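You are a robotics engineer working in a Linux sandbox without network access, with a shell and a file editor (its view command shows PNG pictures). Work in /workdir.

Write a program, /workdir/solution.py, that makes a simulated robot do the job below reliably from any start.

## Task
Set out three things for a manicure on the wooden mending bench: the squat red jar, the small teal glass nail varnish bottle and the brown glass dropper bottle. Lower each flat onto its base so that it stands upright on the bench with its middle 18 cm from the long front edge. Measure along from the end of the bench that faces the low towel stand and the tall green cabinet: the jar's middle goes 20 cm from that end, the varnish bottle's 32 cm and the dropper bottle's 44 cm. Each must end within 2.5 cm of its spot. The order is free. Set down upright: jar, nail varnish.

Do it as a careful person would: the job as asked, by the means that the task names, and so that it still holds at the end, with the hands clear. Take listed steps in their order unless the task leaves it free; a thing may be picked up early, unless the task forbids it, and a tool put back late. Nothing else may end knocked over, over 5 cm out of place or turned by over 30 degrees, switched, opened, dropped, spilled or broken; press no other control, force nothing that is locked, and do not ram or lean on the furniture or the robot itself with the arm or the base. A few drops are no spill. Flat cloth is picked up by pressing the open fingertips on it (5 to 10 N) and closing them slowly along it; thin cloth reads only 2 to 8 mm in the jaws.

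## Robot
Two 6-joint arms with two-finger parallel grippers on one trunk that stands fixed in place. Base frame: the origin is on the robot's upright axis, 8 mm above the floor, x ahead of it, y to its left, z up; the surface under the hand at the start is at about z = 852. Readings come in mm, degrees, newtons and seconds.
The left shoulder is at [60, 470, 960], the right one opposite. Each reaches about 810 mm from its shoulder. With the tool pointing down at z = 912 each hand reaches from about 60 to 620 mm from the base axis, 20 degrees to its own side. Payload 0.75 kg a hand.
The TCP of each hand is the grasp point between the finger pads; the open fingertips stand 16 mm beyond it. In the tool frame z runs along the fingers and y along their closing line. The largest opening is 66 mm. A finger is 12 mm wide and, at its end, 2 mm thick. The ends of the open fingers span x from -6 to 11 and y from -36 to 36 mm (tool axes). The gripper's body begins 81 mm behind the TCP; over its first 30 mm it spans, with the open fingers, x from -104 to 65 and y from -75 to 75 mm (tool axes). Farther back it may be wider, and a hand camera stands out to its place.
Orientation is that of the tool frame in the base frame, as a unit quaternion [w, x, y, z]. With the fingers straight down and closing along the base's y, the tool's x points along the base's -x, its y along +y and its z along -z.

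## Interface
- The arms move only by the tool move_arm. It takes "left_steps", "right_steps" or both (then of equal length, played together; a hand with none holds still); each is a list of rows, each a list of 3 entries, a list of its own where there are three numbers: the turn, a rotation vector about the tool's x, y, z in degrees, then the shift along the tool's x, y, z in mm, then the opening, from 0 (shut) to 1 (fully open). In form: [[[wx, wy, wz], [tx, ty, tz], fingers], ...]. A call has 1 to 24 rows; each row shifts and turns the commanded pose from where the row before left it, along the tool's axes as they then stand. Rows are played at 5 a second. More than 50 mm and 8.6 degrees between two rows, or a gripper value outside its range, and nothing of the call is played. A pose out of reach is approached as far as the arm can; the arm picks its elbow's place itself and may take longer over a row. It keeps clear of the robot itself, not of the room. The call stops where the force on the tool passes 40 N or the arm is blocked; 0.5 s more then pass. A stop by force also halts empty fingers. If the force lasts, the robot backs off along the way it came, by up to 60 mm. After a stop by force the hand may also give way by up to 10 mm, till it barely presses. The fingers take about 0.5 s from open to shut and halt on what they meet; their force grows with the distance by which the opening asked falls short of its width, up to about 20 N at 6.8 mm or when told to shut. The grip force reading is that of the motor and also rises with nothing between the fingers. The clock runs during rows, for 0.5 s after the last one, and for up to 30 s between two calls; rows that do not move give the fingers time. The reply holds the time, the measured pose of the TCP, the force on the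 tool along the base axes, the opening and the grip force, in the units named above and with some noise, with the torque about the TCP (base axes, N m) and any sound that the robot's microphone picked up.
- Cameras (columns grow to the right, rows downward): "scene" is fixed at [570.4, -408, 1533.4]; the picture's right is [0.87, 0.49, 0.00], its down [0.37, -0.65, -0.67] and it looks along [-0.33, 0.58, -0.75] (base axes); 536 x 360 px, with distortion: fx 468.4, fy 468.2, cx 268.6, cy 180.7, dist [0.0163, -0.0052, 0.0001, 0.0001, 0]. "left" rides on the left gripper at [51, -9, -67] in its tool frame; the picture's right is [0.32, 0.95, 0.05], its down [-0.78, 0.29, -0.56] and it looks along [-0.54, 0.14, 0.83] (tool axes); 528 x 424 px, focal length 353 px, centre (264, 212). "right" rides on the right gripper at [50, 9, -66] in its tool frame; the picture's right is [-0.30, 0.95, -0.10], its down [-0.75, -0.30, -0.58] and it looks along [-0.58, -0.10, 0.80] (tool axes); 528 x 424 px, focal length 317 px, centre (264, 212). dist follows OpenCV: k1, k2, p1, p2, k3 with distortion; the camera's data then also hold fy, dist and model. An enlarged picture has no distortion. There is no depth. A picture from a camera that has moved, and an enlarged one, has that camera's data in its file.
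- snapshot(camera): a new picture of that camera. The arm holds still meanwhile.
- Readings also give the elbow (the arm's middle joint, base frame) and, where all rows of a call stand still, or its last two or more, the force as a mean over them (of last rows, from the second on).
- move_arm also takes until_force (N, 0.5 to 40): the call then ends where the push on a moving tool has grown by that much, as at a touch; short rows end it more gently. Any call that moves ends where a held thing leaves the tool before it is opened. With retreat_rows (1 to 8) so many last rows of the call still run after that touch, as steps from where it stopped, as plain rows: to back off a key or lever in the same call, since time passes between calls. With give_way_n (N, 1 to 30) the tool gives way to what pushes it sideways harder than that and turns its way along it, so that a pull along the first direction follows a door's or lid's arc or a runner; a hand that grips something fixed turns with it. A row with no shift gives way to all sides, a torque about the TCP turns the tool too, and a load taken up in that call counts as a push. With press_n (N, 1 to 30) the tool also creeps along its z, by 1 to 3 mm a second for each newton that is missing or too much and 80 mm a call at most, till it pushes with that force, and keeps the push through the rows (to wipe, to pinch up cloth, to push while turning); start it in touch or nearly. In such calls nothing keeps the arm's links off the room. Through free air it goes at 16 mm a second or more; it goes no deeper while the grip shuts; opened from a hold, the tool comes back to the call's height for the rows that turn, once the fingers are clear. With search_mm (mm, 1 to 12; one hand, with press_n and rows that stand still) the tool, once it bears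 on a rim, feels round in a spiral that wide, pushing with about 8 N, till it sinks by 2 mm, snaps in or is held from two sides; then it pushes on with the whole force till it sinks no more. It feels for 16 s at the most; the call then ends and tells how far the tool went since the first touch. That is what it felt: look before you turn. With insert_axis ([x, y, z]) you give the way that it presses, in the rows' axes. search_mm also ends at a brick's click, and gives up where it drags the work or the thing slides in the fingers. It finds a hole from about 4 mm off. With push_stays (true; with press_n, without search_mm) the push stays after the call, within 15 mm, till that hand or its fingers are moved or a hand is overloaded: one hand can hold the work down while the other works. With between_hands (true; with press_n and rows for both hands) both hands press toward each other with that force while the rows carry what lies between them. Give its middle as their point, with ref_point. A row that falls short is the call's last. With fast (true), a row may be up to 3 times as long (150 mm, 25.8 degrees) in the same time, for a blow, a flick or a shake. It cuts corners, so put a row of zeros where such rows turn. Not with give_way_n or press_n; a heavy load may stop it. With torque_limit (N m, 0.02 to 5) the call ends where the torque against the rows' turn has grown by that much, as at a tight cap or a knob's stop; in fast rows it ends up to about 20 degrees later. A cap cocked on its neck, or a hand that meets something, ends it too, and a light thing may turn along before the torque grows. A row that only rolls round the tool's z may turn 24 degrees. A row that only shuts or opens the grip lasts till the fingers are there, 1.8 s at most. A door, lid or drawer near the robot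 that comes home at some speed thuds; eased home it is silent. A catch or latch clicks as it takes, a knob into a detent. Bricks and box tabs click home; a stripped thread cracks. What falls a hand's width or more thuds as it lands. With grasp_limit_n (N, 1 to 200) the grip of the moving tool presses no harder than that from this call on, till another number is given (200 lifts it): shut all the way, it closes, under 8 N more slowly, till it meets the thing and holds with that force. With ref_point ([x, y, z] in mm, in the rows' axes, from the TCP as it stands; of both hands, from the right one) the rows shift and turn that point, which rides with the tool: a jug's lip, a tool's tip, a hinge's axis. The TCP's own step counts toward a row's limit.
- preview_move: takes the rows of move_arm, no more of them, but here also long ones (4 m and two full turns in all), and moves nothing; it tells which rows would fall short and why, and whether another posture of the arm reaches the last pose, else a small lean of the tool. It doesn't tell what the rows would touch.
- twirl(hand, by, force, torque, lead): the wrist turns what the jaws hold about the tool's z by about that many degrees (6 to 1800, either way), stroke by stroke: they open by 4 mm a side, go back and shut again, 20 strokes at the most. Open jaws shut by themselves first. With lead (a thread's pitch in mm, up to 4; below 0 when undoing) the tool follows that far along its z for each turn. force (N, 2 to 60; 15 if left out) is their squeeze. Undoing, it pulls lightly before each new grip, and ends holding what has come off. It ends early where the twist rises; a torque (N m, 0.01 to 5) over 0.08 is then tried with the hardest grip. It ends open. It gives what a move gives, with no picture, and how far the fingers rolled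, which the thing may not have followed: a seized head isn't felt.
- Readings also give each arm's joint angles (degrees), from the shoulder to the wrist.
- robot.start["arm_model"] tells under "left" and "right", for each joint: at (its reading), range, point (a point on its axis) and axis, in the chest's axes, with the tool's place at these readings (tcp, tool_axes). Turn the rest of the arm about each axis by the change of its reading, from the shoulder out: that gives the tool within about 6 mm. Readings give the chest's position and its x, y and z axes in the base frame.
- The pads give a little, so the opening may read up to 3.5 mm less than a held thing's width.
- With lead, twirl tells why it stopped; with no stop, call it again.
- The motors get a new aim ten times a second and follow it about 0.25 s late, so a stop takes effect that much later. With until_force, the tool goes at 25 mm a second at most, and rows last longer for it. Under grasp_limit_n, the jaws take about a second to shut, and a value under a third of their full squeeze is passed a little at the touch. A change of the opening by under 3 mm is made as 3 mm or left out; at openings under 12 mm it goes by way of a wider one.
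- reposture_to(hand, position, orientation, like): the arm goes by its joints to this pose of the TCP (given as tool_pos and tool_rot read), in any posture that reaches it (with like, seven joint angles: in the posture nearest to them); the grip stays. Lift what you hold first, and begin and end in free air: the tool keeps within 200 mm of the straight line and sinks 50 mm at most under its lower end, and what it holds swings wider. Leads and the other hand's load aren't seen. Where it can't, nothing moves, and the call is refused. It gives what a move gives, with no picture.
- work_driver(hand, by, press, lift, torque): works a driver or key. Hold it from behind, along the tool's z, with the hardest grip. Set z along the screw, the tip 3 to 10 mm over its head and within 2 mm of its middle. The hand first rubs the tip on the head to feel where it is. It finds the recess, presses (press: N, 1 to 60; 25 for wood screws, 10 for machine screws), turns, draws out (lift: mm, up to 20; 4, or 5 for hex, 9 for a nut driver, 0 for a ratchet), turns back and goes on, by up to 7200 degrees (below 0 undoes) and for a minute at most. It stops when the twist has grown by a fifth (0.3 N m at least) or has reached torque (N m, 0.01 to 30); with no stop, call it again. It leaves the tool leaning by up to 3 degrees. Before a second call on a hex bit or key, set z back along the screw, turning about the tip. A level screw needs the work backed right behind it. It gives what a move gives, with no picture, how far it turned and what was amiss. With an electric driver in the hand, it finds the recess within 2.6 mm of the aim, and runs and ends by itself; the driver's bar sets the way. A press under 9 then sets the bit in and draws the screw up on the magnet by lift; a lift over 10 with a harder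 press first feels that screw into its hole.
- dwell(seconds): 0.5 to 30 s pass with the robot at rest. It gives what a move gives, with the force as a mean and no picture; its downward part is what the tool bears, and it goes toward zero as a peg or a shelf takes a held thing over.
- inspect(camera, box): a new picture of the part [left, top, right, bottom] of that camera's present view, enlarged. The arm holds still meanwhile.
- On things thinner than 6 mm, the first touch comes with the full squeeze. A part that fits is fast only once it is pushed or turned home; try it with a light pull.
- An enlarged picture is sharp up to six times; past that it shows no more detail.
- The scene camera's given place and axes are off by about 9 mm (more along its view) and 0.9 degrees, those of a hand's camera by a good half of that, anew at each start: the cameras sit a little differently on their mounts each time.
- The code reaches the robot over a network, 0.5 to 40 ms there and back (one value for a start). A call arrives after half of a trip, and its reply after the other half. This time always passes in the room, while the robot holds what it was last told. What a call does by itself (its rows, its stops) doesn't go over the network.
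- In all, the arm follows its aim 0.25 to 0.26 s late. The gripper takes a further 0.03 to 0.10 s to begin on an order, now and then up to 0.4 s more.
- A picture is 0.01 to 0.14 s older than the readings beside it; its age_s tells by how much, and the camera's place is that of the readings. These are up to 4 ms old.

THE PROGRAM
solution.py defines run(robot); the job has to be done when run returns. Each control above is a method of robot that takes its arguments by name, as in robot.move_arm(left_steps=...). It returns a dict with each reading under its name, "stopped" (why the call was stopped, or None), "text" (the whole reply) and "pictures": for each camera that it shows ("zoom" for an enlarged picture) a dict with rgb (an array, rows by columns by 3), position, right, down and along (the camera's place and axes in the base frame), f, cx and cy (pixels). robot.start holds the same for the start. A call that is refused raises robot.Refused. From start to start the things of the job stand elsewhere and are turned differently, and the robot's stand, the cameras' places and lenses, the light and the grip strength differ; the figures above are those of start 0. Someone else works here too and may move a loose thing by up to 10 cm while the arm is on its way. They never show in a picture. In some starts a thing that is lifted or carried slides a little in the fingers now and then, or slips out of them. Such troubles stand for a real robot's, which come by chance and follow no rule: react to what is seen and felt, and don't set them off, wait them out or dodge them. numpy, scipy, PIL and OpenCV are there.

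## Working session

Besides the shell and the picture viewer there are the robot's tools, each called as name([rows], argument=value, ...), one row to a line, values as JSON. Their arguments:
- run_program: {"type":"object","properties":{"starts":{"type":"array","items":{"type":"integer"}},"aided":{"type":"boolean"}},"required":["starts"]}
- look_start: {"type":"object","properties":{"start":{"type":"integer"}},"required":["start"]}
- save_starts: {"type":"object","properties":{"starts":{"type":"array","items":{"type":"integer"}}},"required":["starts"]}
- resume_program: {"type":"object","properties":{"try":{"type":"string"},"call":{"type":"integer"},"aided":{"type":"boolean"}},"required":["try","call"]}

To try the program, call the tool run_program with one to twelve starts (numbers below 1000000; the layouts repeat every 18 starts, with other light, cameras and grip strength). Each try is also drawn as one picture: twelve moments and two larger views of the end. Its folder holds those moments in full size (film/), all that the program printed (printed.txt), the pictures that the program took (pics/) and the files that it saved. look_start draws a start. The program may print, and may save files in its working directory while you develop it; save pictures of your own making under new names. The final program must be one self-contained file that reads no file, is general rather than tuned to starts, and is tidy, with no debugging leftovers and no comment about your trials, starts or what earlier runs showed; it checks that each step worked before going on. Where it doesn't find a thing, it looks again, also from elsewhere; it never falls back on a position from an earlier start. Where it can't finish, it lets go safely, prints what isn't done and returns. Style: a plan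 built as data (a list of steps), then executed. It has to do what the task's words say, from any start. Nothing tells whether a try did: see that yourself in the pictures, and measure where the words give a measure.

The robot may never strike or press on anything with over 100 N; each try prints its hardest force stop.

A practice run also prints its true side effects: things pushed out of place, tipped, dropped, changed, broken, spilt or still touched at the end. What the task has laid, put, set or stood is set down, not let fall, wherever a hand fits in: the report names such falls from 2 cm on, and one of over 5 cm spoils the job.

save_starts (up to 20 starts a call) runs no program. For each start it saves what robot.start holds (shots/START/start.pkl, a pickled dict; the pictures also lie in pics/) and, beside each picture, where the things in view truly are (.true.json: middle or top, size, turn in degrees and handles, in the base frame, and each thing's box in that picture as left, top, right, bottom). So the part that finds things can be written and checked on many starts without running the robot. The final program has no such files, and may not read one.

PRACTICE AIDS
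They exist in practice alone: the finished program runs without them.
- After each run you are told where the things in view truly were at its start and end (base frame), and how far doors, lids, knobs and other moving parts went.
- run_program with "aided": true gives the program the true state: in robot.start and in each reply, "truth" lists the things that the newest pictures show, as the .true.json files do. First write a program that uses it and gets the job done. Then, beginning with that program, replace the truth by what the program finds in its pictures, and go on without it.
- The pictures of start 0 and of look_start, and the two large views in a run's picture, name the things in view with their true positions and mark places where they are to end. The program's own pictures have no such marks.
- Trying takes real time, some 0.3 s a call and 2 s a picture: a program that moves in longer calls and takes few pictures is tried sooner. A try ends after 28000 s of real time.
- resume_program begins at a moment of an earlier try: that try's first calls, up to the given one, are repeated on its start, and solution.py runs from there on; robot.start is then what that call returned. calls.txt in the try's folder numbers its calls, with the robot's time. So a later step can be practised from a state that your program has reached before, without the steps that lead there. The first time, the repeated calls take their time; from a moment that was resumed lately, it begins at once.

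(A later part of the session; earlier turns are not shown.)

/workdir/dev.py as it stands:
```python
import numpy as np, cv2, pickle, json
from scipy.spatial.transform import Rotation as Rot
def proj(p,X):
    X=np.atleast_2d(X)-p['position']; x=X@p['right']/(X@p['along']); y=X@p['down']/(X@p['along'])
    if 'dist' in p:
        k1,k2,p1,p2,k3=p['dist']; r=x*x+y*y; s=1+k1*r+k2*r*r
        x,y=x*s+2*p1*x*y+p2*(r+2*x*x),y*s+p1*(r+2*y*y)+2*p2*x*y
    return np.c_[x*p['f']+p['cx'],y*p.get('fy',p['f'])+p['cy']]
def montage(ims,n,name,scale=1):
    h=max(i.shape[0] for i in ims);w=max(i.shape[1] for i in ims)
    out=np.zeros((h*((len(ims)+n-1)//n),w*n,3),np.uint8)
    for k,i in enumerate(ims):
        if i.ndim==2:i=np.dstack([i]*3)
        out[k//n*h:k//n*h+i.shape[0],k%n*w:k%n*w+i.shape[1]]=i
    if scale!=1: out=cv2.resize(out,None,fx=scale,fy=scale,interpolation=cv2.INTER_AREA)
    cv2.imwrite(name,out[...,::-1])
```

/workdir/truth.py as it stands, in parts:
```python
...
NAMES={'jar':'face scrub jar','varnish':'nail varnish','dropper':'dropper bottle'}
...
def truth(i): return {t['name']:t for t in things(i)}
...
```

```bash
mkdir -p /workdir/src; cd /workdir; cat > src/a_base.py <<'E'
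"""Stand a jar, a nail varnish bottle and a dropper bottle in a row on the mending bench.

Outlines of the bench, the things and the fingers, traced in many pictures, go into one
least-squares fit that also finds the errors of the cameras and the arms. From that fit a plan
is built as a list of steps. Each step is checked; after a mishap the robot looks again and
plans anew. Units are mm, degrees and newtons; poses are 4 x 4 matrices in the base frame.
"""
import itertools
from dataclasses import dataclass

import cv2
import numpy as np
from scipy import ndimage, sparse
from scipy.sparse.csgraph import dijkstra
from scipy.spatial.transform import Rotation


# ---------------------------------------------------------------- the job

@dataclass(frozen=True)
class Part:
    """A convex, round part of a thing."""
    colour: str        # key of View.likeness
    profile: tuple     # (height, radius) from bottom to top
    slack: float       # how far its true outline may stray from the profile


@dataclass(frozen=True)
class Thing:
    name: str
    along: float       # its spot's distance from the bench's end
    parts: tuple       # from bottom to top
    spread: tuple      # how much its size and its slimness vary
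    grip: float        # where it is held, as a share of its height
    widths: tuple      # least and greatest opening with it in the jaws
    opening: float     # opening with which the fingers go round it

    @property
    def height(self):
        return self.parts[-1].profile[-1][0]

    @property
    def radius(self):
        return max(r for part in self.parts for _, r in part.profile)


JAR = Thing("jar", 200, (
    Part("red", ((0, 23.5), (3, 26.2), (50, 26.2)), 0.5),
    Part("grey", ((50, 27), (61.5, 27), (63, 25.5)), 0.3),
), spread=(0.05, 0.01), grip=0.76, widths=(42, 62), opening=66)
VARNISH = Thing("nail varnish", 320, (
    Part("teal", ((1, 13), (4, 14.8), (29, 14.8), (36, 8)), 1.8),
    Part("dark", ((36, 7.5), (70.5, 5.6), (72, 4.2)), 0.4),
), spread=(0.05, 0.07), grip=0.80, widths=(7, 20), opening=46)
DROPPER = Thing("dropper bottle", 440, (
    Part("label", ((0, 14.5), (2, 16), (44, 16)), 0.6),
    Part("brown", ((44, 16), (53, 16), (58, 13.8), (62, 9)), 0.4),
    Part("dark", ((62, 9.3), (74, 9.3)), 0.5),
    Part("dark", ((74, 5.5), (89, 5.5), (92, 3)), 0.5),
), spread=(0.03, 0.01), grip=0.52, widths=(25, 37), opening=60)
THINGS = (JAR, VARNISH, DROPPER)
DEPTH = 180            # the spots' distance from the front edge
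TOLERANCE = 25


# ---------------------------------------------------------------- geometry

UP = np.array([0.0, 0.0, 1.0])


def turn(degrees):
    return cv2.Rodrigues(np.radians(np.asarray(degrees, float)))[0]


def pose(position, axes=np.eye(3)):
    result = np.eye(4)
    result[:3, :3], result[:3, 3] = axes, position
    return result


def carried(frame, points):
    """Points given in a frame, in the axes that the frame is given in."""
    return np.asarray(points, float) @ frame[:3, :3].T + frame[:3, 3]


def nudged(frame, change):
    """The frame shifted by change[:3] and turned about its own origin by change[3:]."""
    return pose(frame[:3, 3] + change[:3], turn(change[3:]) @ frame[:3, :3])


def shifted(frame, shift):
    return pose(frame[:3, 3] + shift, frame[:3, :3])


def difference(start, end):
    """The change that nudges start into end."""
    rotation = Rotation.from_matrix(end[:3, :3] @ start[:3, :3].T)
    return np.r_[end[:3, 3] - start[:3, 3], rotation.as_rotvec(degrees=True)]


def tool_axes(heading, lean):
    """Fingers closing on the level and leaning from straight down toward the heading."""
    return turn([0, 0, heading]) @ turn([0, -lean, 0]) @ np.diag([-1.0, 1.0, -1.0])


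def length(vectors):
    return np.linalg.norm(vectors, axis=-1)


def ramp(values, zero, one):
    return np.clip((values - zero) / (one - zero), 0, 1)


E
cat > src/b_see.py <<'E'
# ---------------------------------------------------------------- pictures

FULL_OPENING = 66
# Outline of a finger as its hand's camera sees it: tool x, distance outward of the jaw, tool z.
FINGER = np.array([[18, 20.4, -30], [8.2, 1.5, 16], [8.2, 0, 16], [-1.7, 0, 16], [-17, 3.9, -30]])


def finger_outline(side, opening):
    return (FINGER + [0, opening / 2, 0]) * [1, side, 1]


def sampled(image, pixels):
    return cv2.remap(image, np.ascontiguousarray(pixels, np.float32), None, cv2.INTER_LINEAR)


def filled(shape, corners):
    mask = np.zeros(shape, np.uint8)
    return cv2.fillPoly(mask, [np.round(corners * 8).astype(np.int32)], 1, shift=3)


def grown(mask, pixels):
    return cv2.dilate(mask, cv2.getStructuringElement(cv2.MORPH_ELLIPSE, (2 * pixels + 1,) * 2))


class View:
    """One picture, freed of distortion, with the readings that go with it."""

    def __init__(self, camera, picture, arm=None):
        self.camera = camera
        self.focal = np.array([picture["f"], picture.get("fy", picture["f"])], float)
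        self.centre = np.array([picture["cx"], picture["cy"]]) - 0.5
        rgb = np.asarray(picture["rgb"], np.float32)
        seen = np.ones(rgb.shape[:2], np.float32)
        if picture.get("dist") is not None:
            lens = np.vstack([np.c_[np.diag(self.focal), self.centre], [0, 0, 1]])
            bend = np.asarray(picture["dist"], float)
            rgb, seen = cv2.undistort(rgb, lens, bend), cv2.undistort(seen, lens, bend)
        self.rgb = cv2.GaussianBlur(rgb, (0, 0), 0.7)
        self.light = self.rgb[..., 0] + self.rgb[..., 1]
        self.seen = (seen > 0.99).astype(np.float32)
        axes = np.column_stack([picture[k] for k in ("right", "down", "along")])
        self.eye = pose(picture["position"], Rotation.from_matrix(axes).as_matrix())
        self.tool = None
        if arm:
            self.tool, self.opening, self.jacobian = arm.tool, arm.opening, arm.jacobian()
            self.eye = np.linalg.inv(self.tool) @ self.eye
        self.likeness = {}

    def project(self, eye, points):
        local = (points - eye[:3, 3]) @ eye[:3, :3]
        return local[..., :2] / np.maximum(local[..., 2:], 5) * self.focal + self.centre

    def scale(self, eye, point):
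        """Pixels per mm at a point."""
        return self.focal[0] / max((point - eye[:3, 3]) @ eye[:3, 2], 5)

    def shows(self, pixels):
        return sampled(self.seen, pixels[None])[0] > 0.99

    def sort_colours(self, bench_pixels):
        """Rate each pixel for each colour, relative to the wood, so that the light drops out."""
        colours = sampled(self.rgb, bench_pixels[None])[0][self.shows(bench_pixels)]
        if len(colours) < 20:
            colours = self.rgb[self.seen > 0]
        wood = np.median(colours[colours[:, 0] >= np.percentile(colours[:, 0], 30)], axis=0)
        floor = 0.04 * wood[0]
        r, g, b = np.log((self.rgb + floor) / (wood + floor)).astype(np.float32).transpose(2, 0, 1)
        warm, cold = r - g, b - g
        dark = ramp(r, -0.6, -1.0) * ramp(warm, 0.35, 0.15) * ramp(warm, -0.6, -0.4)
        brown = ramp(g, -0.5, -0.85) * ramp(warm, -0.05, 0.1) * ramp(r, -0.2, -0.45)
        likeness = {
            "dark": dark,
            "grey": np.maximum(dark, ramp(b - r, 0.2, 0.35) * ramp(warm, -0.6, -0.4)),
            "red": ramp(warm, 0.25, 0.5) * ramp(r, -1.4, -0.9),
            "teal": ramp(warm, -0.25, -0.45) * ramp(cold, 0.02, 0.15),
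            "brown": brown,
            "wood": ramp(abs(warm), 0.22, 0.14) * ramp(abs(cold), 0.3, 0.18) * ramp(r, -0.9, -0.6),
        }
        self.likeness = {colour: rate * self.seen for colour, rate in likeness.items()}

    def find_edges(self, pixels, normals, reach):
        """Move each pixel along its normal to the nearest clear step from dark to light."""
        steps = np.linspace(-reach - 1, reach + 1, int(4 * reach) + 5)
        lines = pixels[:, None] + steps[:, None] * normals[:, None]
        outer = sampled(self.light, lines + 0.75 * normals[:, None])
        inner = sampled(self.light, lines - 0.75 * normals[:, None])
        rise = (outer - inner) / (outer.max(axis=1, keepdims=True) + 20)
        peaks = (rise[:, 1:-1] >= rise[:, :-2]) & (rise[:, 1:-1] > rise[:, 2:])
        merit = peaks * rise[:, 1:-1] * np.exp(-(steps[1:-1] / reach) ** 2)
        best, rows = merit.argmax(axis=1) + 1, np.arange(len(pixels))
        before, top, after = (rise[rows, best + k] for k in (-1, 0, 1))
        fine = np.clip((after - before) / np.maximum(4 * top - 2 * before - 2 * after, 1e-6), -1, 1)
        found = pixels + (steps[best] + fine * (steps[1] - steps[0]))[:, None] * normals
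        return found, (merit.max(axis=1) > 0.025) & self.shows(found)


def part_hulls(view, eye, thing, frame):
    """For each part, the points of the thing that span its outline, and their pixels."""
    angles = np.linspace(0, 2 * np.pi, 36, endpoint=False)
    circle = np.c_[np.cos(angles), np.sin(angles), np.zeros_like(angles)]
    hulls = []
    for part in thing.parts:
        points = np.vstack([circle * r + UP * z for z, r in part.profile])
        pixels = view.project(eye, carried(frame, points))
        order = cv2.convexHull(pixels.astype(np.float32), returnPoints=False)[:, 0]
        hulls.append((points[order], pixels[order]))
    return hulls


def outward_normals(corners):
    sides = np.roll(corners, -1, axis=0) - corners
    return sides[:, ::-1] * [1, -1] / (length(sides)[:, None] + 1e-9)


def silhouette(view, eye, thing, frame):
    """Evenly spread points of the thing on its outline, their normals and their slack."""
    hulls = part_hulls(view, eye, thing, frame)
    spacing = max(2.5 * view.scale(eye, carried(frame, UP * thing.height / 2)), 1.5)
    found = []
    for part, (points, pixels) in zip(thing.parts, hulls):
        points, ring = np.vstack([points, points[:1]]), np.vstack([pixels, pixels[:1]])
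        way = np.r_[0, np.cumsum(length(np.diff(ring, axis=0)))]
        stops = np.linspace(0, way[-1], min(int(way[-1] / spacing) + 1, 150), endpoint=False)
        spread = np.column_stack([np.interp(stops, way, column) for column in points.T])
        normals = outward_normals(pixels)[np.searchsorted(way[1:-1], stops, side="right")]
        beyond = view.project(eye, carried(frame, spread)) + 1.5 * normals
        free = np.ones(len(stops), bool)
        for _, other in hulls:
            free &= ((beyond[:, None] - other) * outward_normals(other)).sum(-1).max(axis=1) > 0
        found.append(np.c_[spread, normals, np.full(len(stops), part.slack)][free])
    found = np.vstack(found)
    return found[:, :3], found[:, 3:5], found[:, 5]


def match(view, eye, thing, frame, reach):
    """Slide a drawing of the thing over the picture: best score and the level shift to it."""
    middle = carried(frame, UP * thing.height / 2)
    scale, pixel = view.scale(eye, middle), view.project(eye, middle)
    border = (reach + thing.radius) * scale
    if scale > 9 or (abs(pixel - view.centre) > view.centre + min(border, 250)).any():
        return 0.0, np.zeros(3)
    zoom = min(1.0, 0.8 / scale)
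    hulls = [pixels * zoom for _, pixels in part_hulls(view, eye, thing, frame)]
    corner = np.vstack(hulls).min(axis=0) - 6
    size = np.minimum(np.vstack(hulls).max(axis=0) - corner + 7, 300).astype(int)
    slide = int(reach * scale * zoom) + 1
    warp = np.c_[np.eye(2) * zoom, slide - corner]

    def overlap(image, mask):
        window = cv2.warpAffine(image, warp, tuple(int(n) for n in size + 2 * slide))
        return np.maximum(cv2.matchTemplate(window, mask.astype(np.float32), cv2.TM_CCORR), 0)

    masks, whole = {}, np.zeros(size[::-1], np.uint8)
    near_first = -1 if (eye[:3, 3] - middle) @ frame[:3, 2] > 0 else 1
    for part, hull in list(zip(thing.parts, hulls))[::near_first]:
        mask = filled(whole.shape, hull - corner) & ~whole
        masks[part.colour] = masks.get(part.colour, 0) | mask
        whole |= mask
    around = 1 - grown(whole, 1)
    total, weights = 0.0, 1e-6
    for colour, mask in masks.items():
        if colour in view.likeness:
            rim = grown(mask, 4) & around
            area = overlap(view.seen, mask)
            inside = overlap(view.likeness[colour], mask) / (area + 1)
            outside = overlap(view.likeness[colour], rim) / (overlap(view.seen, rim) + 1)
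            total = total + np.sqrt(area) * np.log(np.maximum(inside - outside, 0.02))
            weights = weights + np.sqrt(area)
    score = np.exp(total / weights) * ramp(overlap(view.seen, whole) / (whole.sum() + 1), 0.2, 0.7)
    _, best, _, where = cv2.minMaxLoc(score)
    pixel = pixel + (np.array(where) - slide) / zoom
    ray = eye[:3, :3] @ np.r_[(pixel - view.centre) / view.focal, 1]
    if ray[2] < -0.45 * length(ray):
        return best, eye[:3, 3] + ray * (middle[2] - eye[2, 3]) / ray[2] - middle
    return best, eye[:3, 3] + ray * view.focal[0] / scale - middle


# ---------------------------------------------------------------- the fit

@dataclass(eq=False)
class Outline:
    """Points of a body, and where a picture shows the edge that they lie on."""
    view: View
    body: tuple        # ("bench",), ("fingers",) or (thing, key of its place)
    points: np.ndarray
    pixels: np.ndarray
    normals: np.ndarray
    noise: np.ndarray
    slopes: dict = None


@dataclass(eq=False)
class Sighting:
    """A thing as one picture shows it."""
    outline: Outline
    frame: np.ndarray
    middle: np.ndarray
    score: float


class Fit:
    """Unknown poses, sizes and errors, fitted to outlines by robust least squares."""

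    def __init__(self):
        self.value, self.prior = {}, {}

    def declare(self, key, spread, mean=0.0):
        spread = np.array(spread, float)
        self.value[key] = np.zeros_like(spread) + mean
        self.prior[key] = (self.value[key].copy(), spread)

    def arm_error(self, hand, jacobian):
        """From the tool's pose as read to its true pose."""
        return jacobian @ self.value["joints", hand] + self.value["offset", hand]

    def tool(self, view):
        error = self.arm_error(view.camera, view.jacobian) + self.value["play", view]
        return nudged(view.tool, error)

    def eye(self, view):
        eye = nudged(view.eye, self.value["mount", view.camera])
        return eye if view.tool is None else self.tool(view) @ eye

    def bench(self):
        """Origin at the near corner of the top, x toward the back, y along the front edge."""
        return pose(self.value["bench"][:3], turn(UP * self.value["bench"][3]))

    def stretch(self, thing):
        size, slim = 1 + self.value["size", thing]
        return np.diag([size, size, size * slim, 1])

    def frame(self, outline):
        if outline.body == ("bench",):
            return self.bench()
        if outline.body == ("fingers",):
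            return self.tool(outline.view)
        thing, place = outline.body
        if place == "loose":
            return nudged(self.loose_frame, self.value["loose"]) @ self.stretch(thing)
        return pose(np.r_[self.value[place], self.value["bench"][2]]) @ self.stretch(thing)

    def unknowns(self, outline):
        view = outline.view
        keys = [("mount", view.camera), ("swell", view.camera)]
        if outline.body != ("fingers",):
            keys.append("bench")
            if view.tool is not None:
                keys += [("joints", view.camera), ("offset", view.camera), ("play", view)]
            if outline.body != ("bench",):
                keys += [("size", outline.body[0]), outline.body[1]]
        return keys

    def misfit(self, outline):
        view = outline.view
        pixels = view.project(self.eye(view), carried(self.frame(outline), outline.points))
        gaps = ((pixels - outline.pixels) * outline.normals).sum(axis=1)
        return (gaps + self.value["swell", view.camera]) / outline.noise

    def slopes(self, outline, key):
        value, base, columns = self.value[key], self.misfit(outline), []
        for i, step in enumerate(self.prior[key][1] * 1e-3):
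            value[i] += step
            columns.append((self.misfit(outline) - base) / step)
            value[i] -= step
        return np.column_stack(columns)

    def solve(self, outlines, keys=None, leeways=(30, 10, 4, 2, 2)):
        """One Gauss-Newton round for each leeway: a misfit beyond it counts for little."""
        keys = keys or list(dict.fromkeys(k for o in outlines for k in self.unknowns(o)))
        ends = np.cumsum([len(self.value[key]) for key in keys])
        slots = {k: np.arange(end - len(self.value[k]), end) for k, end in zip(keys, ends)}
        mean, spread = (np.concatenate([self.prior[key][i] for key in keys]) for i in (0, 1))
        for leeway in leeways:
            normal = np.diag(spread ** -2)
            pull = (mean - np.concatenate([self.value[key] for key in keys])) / spread ** 2
            for outline in outlines:
                own = [key for key in self.unknowns(outline) if key in slots]
                outline.slopes = outline.slopes or {}
                for key in own:
                    if key not in outline.slopes:
                        outline.slopes[key] = self.slopes(outline, key)
                slopes = np.hstack([outline.slopes[key] for key in own])
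                misfit, index = self.misfit(outline), np.concatenate([slots[key] for key in own])
                weights = min(1, 12 / len(misfit)) / (1 + (misfit / leeway) ** 2)
                normal[np.ix_(index, index)] += slopes.T * weights @ slopes
                pull[index] -= slopes.T @ (weights * misfit)
            change = np.linalg.solve(normal, pull)
            for key in keys:
                self.value[key] += change[slots[key]]


class World(Fit):
    """What the robot knows of the bench, the things and itself."""

    def __init__(self):
        super().__init__()
        self.outlines, self.places = [], {}
        self.loose_frame = np.eye(4)
        self.declare("bench", [200, 200, 12, 10], mean=[280, -380, 857, 0])
        self.declare(("mount", "scene"), [6, 6, 8, 0.6, 0.6, 0.6])
        self.declare(("swell", "scene"), [0.3])
        for hand in ("left", "right"):
            self.declare(("mount", hand), [3.5, 3.5, 4, 0.3, 0.3, 0.3])
            self.declare(("swell", hand), [0.3])
            self.declare(("joints", hand), [1, 1, 1, 2, 2, 2])
            self.declare(("offset", hand), [5, 5, 5, 2, 2, 2])
        for thing in THINGS:
            self.declare(("size", thing), thing.spread)

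    def admit(self, view):
        """Give a new picture its unknowns, blank out the fingers and rate its colours."""
        if view.tool is not None:
            self.declare(("play", view), [2, 2, 2, 0.7, 0.7, 0.7])
            eye = nudged(view.eye, self.value["mount", view.camera])
            for side in (-1, 1):
                corners = view.project(eye, finger_outline(side, view.opening))
                corners[0] += 4 * (corners[0] - corners[1])
                corners[4] += 4 * (corners[4] - corners[3])
                view.seen *= 1 - grown(filled(view.seen.shape, corners), 5)
        top = np.mgrid[60:340:12, 60:760:12, 0:1].reshape(3, -1).T
        view.sort_colours(view.project(self.eye(view), carried(self.bench(), top)))

    def trace_fingers(self, views):
        """Find how a hand's camera sits from its fingers, which are dark in all its views."""
        view = copy.copy(views[0])
        view.light = np.percentile([v.light for v in views], 85, axis=0).astype(np.float32)
        key = ("mount", view.camera)
        points, normals = [], []
        for side in (-1, 1):
            corners = finger_outline(side, view.opening)
            outward = -side * outward_normals(view.project(view.eye, corners))
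            for i, first, last in ((0, 0.4, 0.95), (2, 0.2, 0.8), (3, 0.05, 0.6)):
                shares = np.linspace(first, last, 10)[:, None]
                points += list(corners[i] + shares * (corners[i + 1] - corners[i]))
                normals += [outward[i]] * len(shares)
        points, normals = np.array(points), np.array(normals)
        shifts = np.mgrid[-14:15, -14:15, -16:17:2].reshape(3, -1).T
        pixels = view.project(view.eye, points - shifts[:, None])
        light = np.log(cv2.GaussianBlur(view.light, (0, 0), 2) + 20)
        outer, inner = sampled(light, pixels + 4 * normals), sampled(light, pixels - 4 * normals)
        contrast = np.clip(outer - inner, -0.7, 0.7) * (np.minimum(outer, inner) > 0)
        self.value[key][:3] = shifts[contrast.sum(axis=1).argmax()]
        for reach in (6, 3, 2):
            pixels = view.project(nudged(view.eye, self.value[key]), points)
            pixels, good = view.find_edges(pixels, normals, reach)
            if good.mean() < 0.5:
                self.value[key][:] = 0
                return False
            outline = Outline(view, ("fingers",), points[good], pixels[good], normals[good], 0.4)
            self.solve([outline], [key], (reach * 2, reach))
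        self.outlines.append(outline)
        return True

    def trace_bench(self, view, edge, reach):
        """Outline of the front edge (0) or the end (1), sought within reach of its last fit."""
        eye, bench = self.eye(view), self.bench()
        if carried(np.linalg.inv(bench), eye[:3, 3])[edge] < 20 - reach:
            return None    # from outside, the side of the top would pass for the top
        inward, onward = np.eye(3)[edge], np.eye(3)[1 - edge]
        stops = np.arange(8.0, (900, 480)[edge], 6)
        across = np.arange(-reach - 120.0, reach + 120, 2)
        strip = stops[:, None, None] * onward + across[:, None] * inward
        pixels = view.project(eye, carried(bench, strip))
        wood, seen = sampled(view.likeness["wood"], pixels), sampled(view.seen, pixels)
        light = np.log(sampled(view.light, pixels) + 20)
        step = np.clip(np.roll(light, -2, axis=1) - np.roll(light, 2, axis=1), 0, 0.6) / 0.6
        wide = ndimage.uniform_filter1d(wood, 7, axis=1)
        step *= np.roll(wide, -5, axis=1) * (1 - 0.7 * np.roll(wide, 5, axis=1))
        step *= ndimage.minimum_filter1d(seen, 9, axis=1) > 0.99
        if not step.any():
            return None
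        pivot = np.average(stops, weights=step.max(axis=1))
        offsets = np.flatnonzero(abs(across) <= reach)
        best, line = 0, None
        for slope in np.arange(-0.25, 0.25, 0.005):
            columns = offsets + np.round(slope * (stops[:, None] - pivot) / 2).astype(int)
            votes = np.take_along_axis(step, np.clip(columns, 0, len(across) - 1), 1).sum(axis=0)
            if votes.max() > best:
                best, line = votes.max(), across[offsets[votes.argmax()]] + slope * (stops - pivot)
        if best < 12:
            return None
        points = stops[:, None] * onward + line[:, None] * inward
        points = points[view.shows(view.project(eye, carried(bench, points)))]
        pixels = view.project(eye, carried(bench, points))
        normal = outward_normals(pixels[[0, -1]])[0]
        normal *= np.sign(normal @ (view.project(eye, carried(bench, points[0] + inward)) - pixels[0]))
        normals = np.tile(normal, (len(points), 1))
        pixels, good = view.find_edges(pixels, normals, 4)
        if good.sum() < 12:
            return None
        dx, dy, x, y = cv2.fitLine(pixels[good].astype(np.float32), cv2.DIST_WELSCH, 1, 0.01, 0.01).ravel()
        good &= abs((pixels - [x, y]) @ [dy, -dx]) < 1
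        if good.sum() < 12:
            return None
        return Outline(view, ("bench",), (points * onward)[good], pixels[good], normals[good], 0.7)

    def trace_thing(self, view, thing, frame, reach):
        """Find the thing within reach of a frame and fit its outline; None if it isn't there."""
        eye, size = self.eye(view), self.value["size", thing].copy()
        for within in (reach, min(reach, 12)):
            score, shift = match(view, eye, thing, frame @ self.stretch(thing), within)
            frame = shifted(frame, shift)
        if score < 0.3:
            return None
        self.loose_frame = frame
        self.declare("loose", [15, 15, 15, 3, 3, 3])
        scale = view.scale(eye, carried(frame, UP * thing.height / 2))
        share = 0
        for within in (4, 3, 2, 1.2):
            shape = frame @ self.stretch(thing)
            points, normals, slack = silhouette(view, eye, thing, shape)
            pixels = view.project(eye, carried(shape, points))
            pixels, good = view.find_edges(pixels, normals, max(within * scale, 2))
            if good.sum() < 12:
                share = 0
                break
            noise = np.hypot(0.5, slack[good] * scale)
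            outline = Outline(view, (thing, "loose"), points[good], pixels[good], normals[good], noise)
            self.solve([outline], ["loose", ("size", thing)], (2 * within, within))
            frame = nudged(self.loose_frame, self.value["loose"])
            share = (abs(self.misfit(outline)) < 2).sum() / len(points)
        middle = carried(frame @ self.stretch(thing), UP * thing.height / 2)
        self.value["size", thing] = size
        return Sighting(outline, frame, middle, score * share) if share > 0.4 else None

    def search(self, view, thing, frames, reach):
        """The best sighting of the thing near any of these frames."""
        eye, stretch = self.eye(view), self.stretch(thing)
        matches = [(*match(view, eye, thing, frame @ stretch, reach), frame) for frame in frames]
        matches.sort(key=lambda found: -found[0])
        sightings = [self.trace_thing(view, thing, shifted(frame, shift), 12)
                     for score, shift, frame in matches[:3] if score > 0.25]
        return max(filter(None, sightings), key=lambda s: s.score, default=None)


E
sed -i 's/^import itertools/import copy\nimport itertools/' src/a_base.py
cat > off.py <<'E'
from dev import *
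import truth as TR, time, types
exec(open('/workdir/src/a_base.py').read()+open('/workdir/src/b_see.py').read())
np.set_printoptions(precision=1,suppress=True,linewidth=170)
def jac(m,q):
    R=np.eye(3);t=np.array([0,0,960.]);ax=[];pt=[]
    for j in (0,1,3,4,5,6):
        a=R@m['axis'][j];p=R@m['point'][j]+t;ax.append(a);pt.append(p)
        Q=turn(a*(q[j]-m['at'][j]));R=Q@R;t=Q@(t-p)+p
    tcp=R@m['tcp']+t
    return np.array([np.r_[np.radians(np.cross(a,tcp-p)),a] for a,p in zip(ax,pt)]).T
def load(path):
    log=pickle.load(open(path,'rb'));s0=log[0][2];V=[]
    for c,r,s in [(c,s0,s0) for c in('scene','left','right')]+log[1:]:
        arm=None
        if c in('left','right'):
            q=r[c+'_tool_rot'];J=jac(s0['arm_model'][c],r[c+'_joint angles'])
            arm=types.SimpleNamespace(tool=pose(r[c+'_tool_pos'],Rot.from_quat([*q[1:],q[0]]).as_matrix()),opening=r[c+'_gripper_width'],jacobian=lambda:J)
        v=View('scene' if c=='zoom' else c,s['pictures'][c],arm);v.r=r;v.truth={t['name']:t for t in s.get('truth',[])};V.append(v)
    return V
TN=dict(zip(THINGS,TR.NAMES.values()))
def draw(v,outs):
    im=np.clip(v.rgb*(0.6+.4*v.seen[...,None]),0,255).astype(np.uint8).copy()
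    for o in outs:
        for u in o.pixels: cv2.circle(im,(int(round(u[0])),int(round(u[1]))),1,{JAR:(0,255,0),VARNISH:(255,0,255),DROPPER:(0,255,255)}.get(o.body[0],(0,0,255)),-1)
    return im
E
cat > t1.py <<'E'
from off import *
import sys
ALL={}
for st in (0,1,3,4,5,6,8,11,13,15):
    V=load(f'runs/005_start{st}/log.pkl');W=World();t0=time.time()
    ok=[W.trace_fingers([v for v in V[:11] if v.camera==h]) for h in('left','right')]
    c,yaw,z=TR.bench(st);W.value['bench'][:]=[*c,z,yaw]
    T=TR.truth(st);s='';ims=[]
    for k,v in enumerate(V):
        W.admit(v);T.update(v.truth);outs=[];s+=' '+v.camera[0]
        for e in(0,1):
            o=W.trace_bench(v,e,40);s+='FE'[e] if o else ''
            if o:outs.append(o)
        for th in THINGS:
            p=T[TN[th]]['centre'];g=W.trace_thing(v,th,pose([p[0],p[1],z]),40)
            s+=str(min(9,int(g.score*10))) if g else '-'
            if g:
                key=('place',th.name,p[0],p[1]);W.declare(key,[.5,.5],p[:2]);g.outline.body=(th,key);g.outline.slopes=None;outs.append(g.outline)
        W.outlines+=outs;ims.append(draw(v,outs))
    print(st,ok,s,round(time.time()-t0,1))
    montage(ims,6,f'pics/t{st}.png',.6)
    for v in V+[o.view for o in W.outlines]: v.rgb=v.light=v.seen=v.likeness=None
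    ALL[st]=(W,V)
pickle.dump(ALL,open('all.pkl','wb'))
E
python3 t1.py
```

```text
Traceback (most recent call last):
  File "/workdir/t1.py", line 6, in <module>
    ok=[W.trace_fingers([v for v in V[:11] if v.camera==h]) for h in('left','right')]
        ~~~~~~~~~~~~~~~^^^^^^^^^^^^^^^^^^^^^^^^^^^^^^^^^^^^
  File "<string>", line 464, in trace_fingers
  File "<string>", line 395, in solve
  File "<string>", line 374, in slopes
  File "<string>", line 369, in misfit
  File "<string>", line 336, in eye
  File "<string>", line 331, in tool
KeyError: ('play', <off.View object at 0x7f42a9fda450>)
```

View /workdir/pics/t4.png

```text
The path /workdir/pics/t4.png does not exist. Please provide a valid path.
```

```bash
cd /workdir; python3 - <<'E'
s=open('src/b_see.py').read()
s=s.replace('''    def eye(self, view):
        eye = nudged(view.eye, self.value["mount", view.camera])
        return eye if view.tool is None else self.tool(view) @ eye
''','''    def mount(self, view):
        """The camera's true pose on its tool, or in the room."""
        return nudged(view.eye, self.value["mount", view.camera])

    def eye(self, view):
        return self.mount(view) if view.tool is None else self.tool(view) @ self.mount(view)
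''')
s=s.replace('''        if outline.body == ("fingers",):
            return self.tool(outline.view)
''','')
s=s.replace('''        pixels = view.project(self.eye(view), carried(self.frame(outline), outline.points))
''','''        if outline.body == ("fingers",):
            pixels = view.project(self.mount(view), outline.points)
        else:
            pixels = view.project(self.eye(view), carried(self.frame(outline), outline.points))
''')
s=s.replace('''            eye = nudged(view.eye, self.value["mount", view.camera])
            for side in (-1, 1):
                corners = view.project(eye,''','''            for side in (-1, 1):
                corners = view.project(self.mount(view),''')
s=s.replace("view.project(nudged(view.eye, self.value[key]), points)","view.project(self.mount(view), points)")
open('src/b_see.py','w').write(s)
E
python3 t1.py
```

```text
0 [True, True]  sF6-7 l62- rE--6 rFE--2 rFE--7 rFE7-7 rFE--7 lF63- lFE646 lF74- sF6-7 l44- l34- l44- l--- l-4- l-3- rE-37 r-26 r--5 1.6
1 [True, True]  sFE55- l-2- rFE6-5 rFE3-- rFE--- rF3-8 rFE8-- l-5- lFE6-- lF-5- sFE55- r6-- r7-- r6-- l-5- l-5- l-4- rF838 rF837 r1-7 1.6
3 [True, True]  sF547 l45- r--- rE--- rFE--- rFE--5 rF2-4 l65- lFE568 lF656 sFE547 lE5-6 l5-3 l4-2 l35- l-5- l-5- lE--- lE--5 l--5 1.6
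4 [True, True]  sF5-4 l--- rE6-7 rE5-6 rFE--6 rF443 rFE535 l--- l846 lF63- sF5-4 r-3- r43- r52- l--- l--- l-6- rE3-5 r--6 r--5 1.5
5 [True, True]  sF7-7 l63- rE--6 rE--7 rFE--6 r5-7 rE1-8 l-3- lF653 lF63- sF7-7 l--2 l--- l--- l--- l-4- l-4- rE--7 r--7 r--6 1.3
6 [True, True]  sE445 l--- rE--7 rE--- rFE--- rF738 rF5-8 lF-3- lF556 lF65- sE-3- l--- l--- l--- l63- l64- l53- r3-5 r4-7 r--6 1.5
8 [True, True]  sFE633 lF54- rE--- rE--5 rE--5 rFE-27 rF--4 lF55- lFE75- lF85- sFE633 lE3-5 lE5-- lE--- l-4- l-4- l-4- rF436 rF--8 r--6 1.6
11 [True, True]  sF538 l-3- rE2-3 rE3-- rFE--- rFE436 rFE5-7 lF-3- lFE316 lF455 sF438 r344 r335 r444 l--- l-3- l-4- r--- r--4 r--5 1.5
13 [True, True]  sF6-5 lF63- rE--5 rE--- rFE--- rF--- rFE6-6 lF73- lF556 lF455 sF--3 lFE53- lF6-- l6-- l-2- l-4- l-4- rF-35 rF-36 r--5 1.3
15 [True, True]  sF7-- lF--- rE--7 rFE--8 rFE--7 rF7-3 rFE7-6 lF-3- lF647 lF44- sF73- r-3- r4-- r4-- l-4- l-4- l-4- rF7-7 rF6-6 r--6 1.4
```

View /workdir/pics/t4.png

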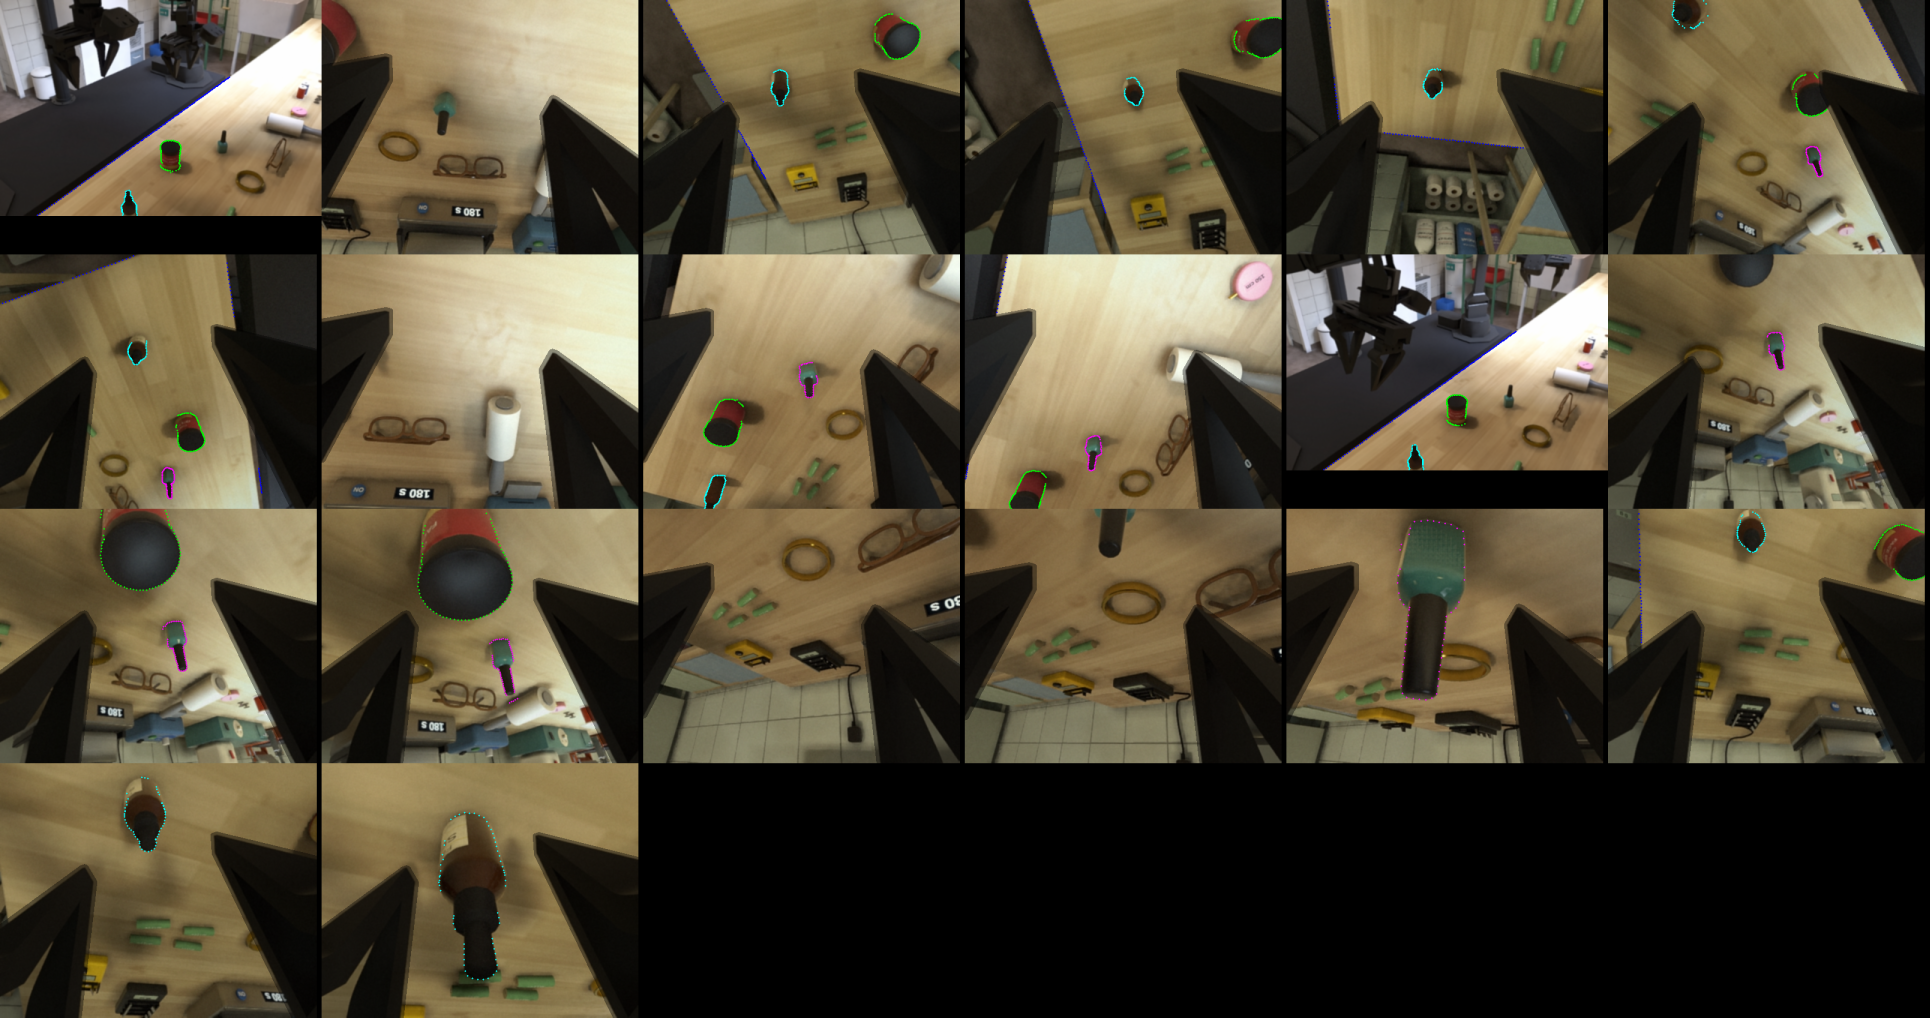

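```bash
cd /workdir; cat > t2.py <<'E'
from off import *
np.set_printoptions(precision=2)
C={};RES={}
for run in('005','003'):
 for st in (0,1,3,4,5,6,8,11,13,15):
    V=load(f'runs/{run}_start{st}/log.pkl');W=World()
    ok=[W.trace_fingers([v for v in V[:11] if v.camera==h]) for h in('left','right')]
    c,yaw,z=TR.bench(st);W.value['bench'][:]=[*c,z,yaw];T=TR.truth(st)
    for th in THINGS:
        s=T[TN[th]]['size'];w=s[0]/{JAR:54,VARNISH:28,DROPPER:32}[th];W.declare(('size',th),[.005,.005],[w-1,s[2]/th.height/w-1])
    for k,v in enumerate(V):
        W.admit(v);T.update(v.truth)
        m=v.likeness['wood']>.9;top=np.mgrid[60:340:12, 60:760:12, 0:1].reshape(3, -1).T;bp=v.project(W.eye(v),carried(W.bench(),top))
        col=sampled(v.rgb,bp[None])[0][v.shows(bp)]
        if len(col)<20: continue
        wood=np.median(col[col[:,0]>=np.percentile(col[:,0],30)],0);L=np.log((v.rgb+.04*wood[0])/(wood+.04*wood[0]))
        F=np.dstack([L[...,0],L[...,1],L[...,0]-L[...,1],L[...,2]-L[...,1]])
        for th in THINGS:
            p=T[TN[th]]['centre'];fr=pose([p[0],p[1],z]);sc,sh=match(v,W.eye(v),th,fr@W.stretch(th),40)
            g=W.trace_thing(v,th,fr,40)
            if sc<.12 or (not g and th!=VARNISH):continue
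            fr=(g.frame if g else shifted(fr,sh))@W.stretch(th);whole=np.zeros(v.seen.shape,np.uint8)
            for part,(_,h) in list(zip(th.parts,part_hulls(v,W.eye(v),th,fr)))[::-1]:
                mk=filled(whole.shape,h)&~whole;whole|=mk;mk=(cv2.erode(mk,np.ones((3,3)))*v.seen)>0
                if mk.sum()>25:C.setdefault((th.name,part.colour),[]).append(np.median(F[mk],0))
            ring=((grown(whole,10)-grown(whole,4))*v.seen)>0
            if ring.sum()>30: f=F[ring];C.setdefault(('shadow',''),[]).append(np.median(f[f[:,0]<=np.percentile(f[:,0],25)],0))
            scale=v.scale(W.eye(v),fr[:3,3])
            if g and scale>1.7:
                o=g.outline;r=-W.misfit(o)*o.noise/scale;ax=v.project(W.eye(v),carried(fr,[[0,0,0],[0,0,60]]));ax=(ax[1]-ax[0])/length(ax[1]-ax[0])
                RES.setdefault(th.name,[]).append(np.c_[o.points[:,2],o.normals@ax,r])
for k,v in C.items(): print(k,len(v),*[n+str(np.percentile(np.array(v)[:,i],[3,15,50,85,97])) for i,n in enumerate(['r','g','warm','cold'])])
for k,v in RES.items():
    v=np.vstack(v);print(k,' '.join(f'{z}:{np.median(v[(v[:,0]>=z)&(v[:,0]<z+4),2]):.1f}' for z in range(0,93,4) if ((v[:,0]>=z)&(v[:,0]<z+4)).sum()>10))
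E
python3 t2.py
cat > t3.py <<'E'
from off import *
ALL=pickle.load(open('all.pkl','rb'))
for st,(W,V) in ALL.items():
    W.declare('bench',[1.5,1.5,.5,.3],W.value['bench'].copy())
    W.solve(W.outlines,leeways=(50,20,8));
    for o in W.outlines:o.slopes=None
    W.solve(W.outlines,leeways=(4,2,2,2))
    print(st,'scene',W.value['mount','scene'],'rms',np.percentile([np.median(abs(W.misfit(o))) for o in W.outlines],[50,90,100]))
    for h in('left','right'):
        P=np.array([W.value['play',v] for v in V if v.camera==h]);E=np.array([difference(v.tool,W.tool(v)) for v in V if v.camera==h])
        print('  ',h[0],'j',W.value['joints',h],'o',W.value['offset',h],'play',P.std(0),'E',E.mean(0),E.std(0))
E
python3 t3.py
```

```text
('jar', 'grey') 170 r[-1.65 -1.52 -1.34 -1.02 -0.65] g[-1.63 -1.44 -1.26 -0.94 -0.54] warm[-0.16 -0.13 -0.1  -0.07 -0.  ] cold[0.11 0.17 0.22 0.29 0.35]
('jar', 'red') 157 r[-0.8  -0.57 -0.4  -0.24 -0.1 ] g[-1.49 -1.25 -1.   -0.7  -0.42] warm[0.28 0.42 0.57 0.72 0.81] cold[-0.31 -0.19 -0.02  0.12  0.17]
('shadow', '') 524 r[-1.24 -0.65 -0.36 -0.22 -0.11] g[-1.2  -0.7  -0.39 -0.23 -0.11] warm[-0.08 -0.01  0.03  0.07  0.1 ] cold[-0.14 -0.09 -0.03  0.02  0.15]
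('nail varnish', 'dark') 192 r[-1.53 -1.47 -1.3  -1.11 -0.79] g[-1.56 -1.5  -1.29 -1.07 -0.47] warm[-0.12 -0.05  0.    0.04  0.07] cold[-0.14 -0.06  0.01  0.07  0.16]
('nail varnish', 'teal') 192 r[-1.22 -1.09 -0.87 -0.71 -0.63] g[-0.88 -0.73 -0.48 -0.27 -0.16] warm[-0.6  -0.44 -0.35 -0.29 -0.13] cold[-0.05  0.01  0.08  0.15  0.24]
('dropper bottle', 'dark') 292 r[-2.15 -1.93 -1.71 -1.52 -1.4 ] g[-2.11 -1.92 -1.66 -1.46 -1.32] warm[-0.12 -0.1  -0.06 -0.01  0.07] cold[-0.04  0.08  0.17  0.24  0.27]
('dropper bottle', 'brown') 162 r[-1.58 -1.35 -1.15 -1.02 -0.93] g[-1.77 -1.61 -1.4  -1.28 -1.17] warm[0.15 0.19 0.24 0.3  0.36] cold[-0.25 -0.18 -0.11 -0.04  0.01]
('dropper bottle', 'label') 151 r[-1.66 -1.13 -0.66 -0.32 -0.15] g[-1.84 -1.26 -0.74 -0.32 -0.16] warm[-0.04 -0.01  0.07  0.14  0.21] cold[-0.19 -0.15 -0.08 -0.01  0.05]
jar 0:0.1 8:-0.3 12:0.0 16:-0.3 20:-0.3 24:-0.4 28:-0.2 32:-0.2 36:-0.0 40:0.1 48:-0.3 52:0.0 56:0.1 60:0.0
nail varnish 0:-0.5 4:-0.3 8:0.4 12:0.0 16:0.1 20:-0.2 24:-0.2 28:-0.2 40:-0.1 44:0.1 48:0.0 52:0.1 56:0.1 60:0.1 64:0.1 68:0.0 72:-0.1
dropper bottle 0:-0.1 4:-0.4 8:-0.4 12:-0.1 16:-0.2 20:-0.3 24:-0.3 28:-0.1 32:0.2 36:0.3 40:0.3 44:0.4 48:0.2 52:-0.6 56:-0.8 64:-0.2 68:-0.1 72:-0.4 76:-0.5 80:-0.3 84:-0.0 88:0.7 92:-0.1
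0 scene [ 2.2 -2.9  4.8  0.2  0.6 -0.5] rms [0.3 0.6 1.4]
   l j [ 0.9  0.  -0.  -2.4 -0.7 -0.6] o [-0.7 -1.9 -0.7  0.3 -0.3 -0.1] play [0.2 0.3 0.4 0.2 0.1 0.1] E [ 1.4 -3.1 -0.7  1.8 -2.3 -1.6] [1.1 1.2 1.  0.3 0.2 0.6]
   r j [ 0.8  0.1  0.  -2.1 -1.  -0.5] o [-2.1  3.5  0.4 -0.8 -1.2  0.2] play [0.6 0.9 0.9 0.3 0.1 0.3] E [ 1.2  5.1 -1.  -1.7 -3.1  1.3] [0.7 0.6 1.2 0.5 0.2 0.7]
1 scene [ 1.4 -2.2  4.2 -0.7  0.3 -0.4] rms [0.3 0.8 1.1]
   l j [ 0.5 -0.1 -0.2 -1.7 -0.2  1.1] o [-0.4 -2.4 -0.1  0.9 -0.5  0.3] play [0.3 0.6 1.1 0.2 0.4 0. ] E [ 1.8 -1.5  1.3  1.9 -2.   1.1] [0.5 0.8 1.2 0.4 0.4 0.4]
   r j [ 0.3 -0.2  0.3 -1.3 -1.3 -0.4] o [-2.4  2.6 -0.1 -0.3  0.4 -0.4] play [1.6 0.4 0.5 0.1 0.4 0.2] E [ 1.3  3.6 -0.3 -0.2 -1.3  0.2] [1.6 1.  0.8 0.3 0.4 0.5]
3 scene [ 8.4 -2.3 13.   0.3 -0.4  0.2] rms [0.4 0.7 0.8]
   l j [ 0.8  0.2 -0.4 -2.6 -0.1 -1.5] o [-1.5 -0.2 -0.3  0.   0.3  0.5] play [0.4 0.5 0.7 0.2 0.3 0.1] E [ 1.3 -0.2  0.2  1.7 -1.6 -1.8] [1.  1.4 1.  0.3 0.5 0.7]
   r j [-0.   0.  -0.3 -0.7  0.1 -1.3] o [-0.9 -1.  -0.9 -0.4 -2.   0.1] play [0.3 0.6 0.6 0.2 0.3 0.4] E [ 0.9 -2.9  0.3 -0.7 -2.5  1.1] [0.5 0.8 0.8 0.2 0.5 0.3]
4 scene [ 2.9 -3.7  1.5  1.1  0.4 -0.2] rms [0.4 1.1 6.4]
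   l j [ 0.4  0.4 -0.4 -2.   1.2 -1.4] o [ 2.2 -0.4  2.7  0.7 -0.4 -1. ] play [0.3 0.4 0.8 0.1 0.  0. ] E [ 2.7  3.   1.4  2.9 -0.9 -2.7] [0.7 0.8 2.1 0.3 0.5 0.4]
   r j [-0.6 -0.2 -0.2  1.6  0.2 -1.2] o [-2.   1.6 -0.3 -0.  -1.3  0.9] play [1.3 1.4 1.1 0.3 0.3 0.3] E [-3.   2.3  1.9  1.2 -0.5  1.6] [1.5 1.4 1.2 0.3 0.5 0.6]
5 scene [ 0.2 10.3 -4.9  0.2  0.1  1.2] rms [0.3 0.7 1.1]
   l j [-0.3 -0.  -0.2  1.2 -2.3 -1.9] o [-7.7 -1.1  1.2 -1.3 -0.4 -0.8] play [0.5 0.8 0.5 0.3 0.1 0.2] E [-2.4 -7.   4.4 -3.5 -1.8 -2.4] [1.6 1.8 2.4 0.7 0.6 0.5]
   r j [ 0.4  0.1 -0.1 -1.  -0.4  0.8] o [-1.2  0.4  0.1 -0.  -0.5 -0.4] play [0.4 0.6 0.8 0.1 0.1 0.1] E [ 0.4  1.1 -0.  -0.6 -1.3 -0.9] [0.5 0.7 1.  0.2 0.2 0.3]
6 scene [-0.9  0.4  2.6 -0.   0.   0.9] rms [0.4 0.6 0.7]
   l j [-0.  -0.1 -0.2  1.5 -0.5 -1.1] o [-0.2  1.8 -0.5 -0.8  0.2 -0.6] play [0.4 0.4 0.5 0.1 0.1 0.1] E [-1.3 -2.7  1.6 -2.3  0.3 -1.7] [2.1 0.7 1.  0.3 0.6 0.5]
   r j [ 0.1  0.5 -0.5 -1.   1.2 -1.6] o [ 0.1  0.  -0.2 -0.4 -0.5  0.8] play [0.6 0.2 0.8 0.2 0.2 0.1] E [ 0.3 -2.9 -0.8 -1.8 -0.2  2.4] [0.5 0.2 1.5 0.2 0.4 0.3]
8 scene [ 0.3 -2.7  2.2 -0.2  0.2 -0.2] rms [0.3 0.8 1.2]
   l j [ 1.   0.2 -0.2 -2.7 -0.6 -0.7] o [-1.6 -1.9 -0.4  0.  -0.3 -0.2] play [0.4 0.3 0.5 0.1 0.2 0.1] E [ 0.8 -3.8 -0.8  1.5 -2.7 -1.9] [1.4 1.2 1.  0.5 0.5 0.7]
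   r j [-0.3 -0.2  0.   0.2  0.4  1.2] o [ 0.3  0.2 -0.6 -0.2  0.1 -0.7] play [0.4 0.6 1.  0.2 0.2 0.2] E [-0.3 -1.9  0.4 -0.3  0.3 -2.2] [0.5 0.6 1.1 0.3 0.2 0.2]
11 scene [ 0.9 -4.   6.   0.9 -0.1  1.3] rms [0.4 0.8 1.1]
   l j [ 0.3 -0.  -0.2 -1.5  0.7  0.3] o [-0.1 -2.2 -0.6  1.2 -0.6  0.3] play [0.5 0.4 0.7 0.1 0.2 0.1] E [-0.1  0.4  0.1  2.6 -1.1  0.4] [1.  1.  1.2 0.2 0.2 0.4]
   r j [ 0.2  0.1 -0.3  0.6 -0.   0.7] o [ 1.3 -3.3  0.9  0.1 -0.  -0.1] play [0.9 0.6 0.6 0.2 0.3 0.1] E [-0.5  0.1  2.   0.7  0.3 -0.5] [1.2 0.8 0.7 0.2 0.3 0.2]
13 scene [ 5.4  6.3  2.5 -0.  -0.2 -0.3] rms [0.3 0.7 1.3]
   l j [ 0.1 -0.5  0.3 -0.6 -0.1  1.9] o [-0.9  0.5 -3.5 -0.4  0.6  0.7] play [0.6 0.5 0.6 0.3 0.2 0.1] E [-0.8  2.6 -1.5 -0.3 -0.   2.4] [0.8 0.6 0.9 0.4 0.4 0.2]
   r j [-0.6  0.3 -0.2  3.1  1.1  0.7] o [ 4.1 -3.5  4.3  1.  -0.2  0.6] play [1.  0.9 1.1 0.2 0.2 0.3] E [-1.3 -2.1  3.5  2.2  2.7 -0.4] [1.5 2.3 1.8 0.5 0.6 0.9]
15 scene [ 1.5 -2.7  8.2 -0.3  1.1 -0.1] rms [ 0.3  0.7 35.9]
   l j [-0.  -0.  -0.4 -1.2  1.6  1.2] o [ 3.7 -0.9 -1.9  0.4  0.2  0.5] play [0.6 1.  0.7 0.2 0.3 0. ] E [3.2 5.1 0.3 2.1 0.3 1.8] [1.4 1.3 1.1 0.2 0.4 0.3]
   r j [ 0.1 -0.6  0.2  1.2 -2.4 -2.7] o [-7.5  0.5  0.3  0.6 -0.9  0.5] play [0.6 0.8 0.6 0.1 0.2 0.2] E [-6.2  8.4  4.3  3.2 -2.4  3.2] [1.3 1.1 3.  0.4 0.5 0.5]
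```

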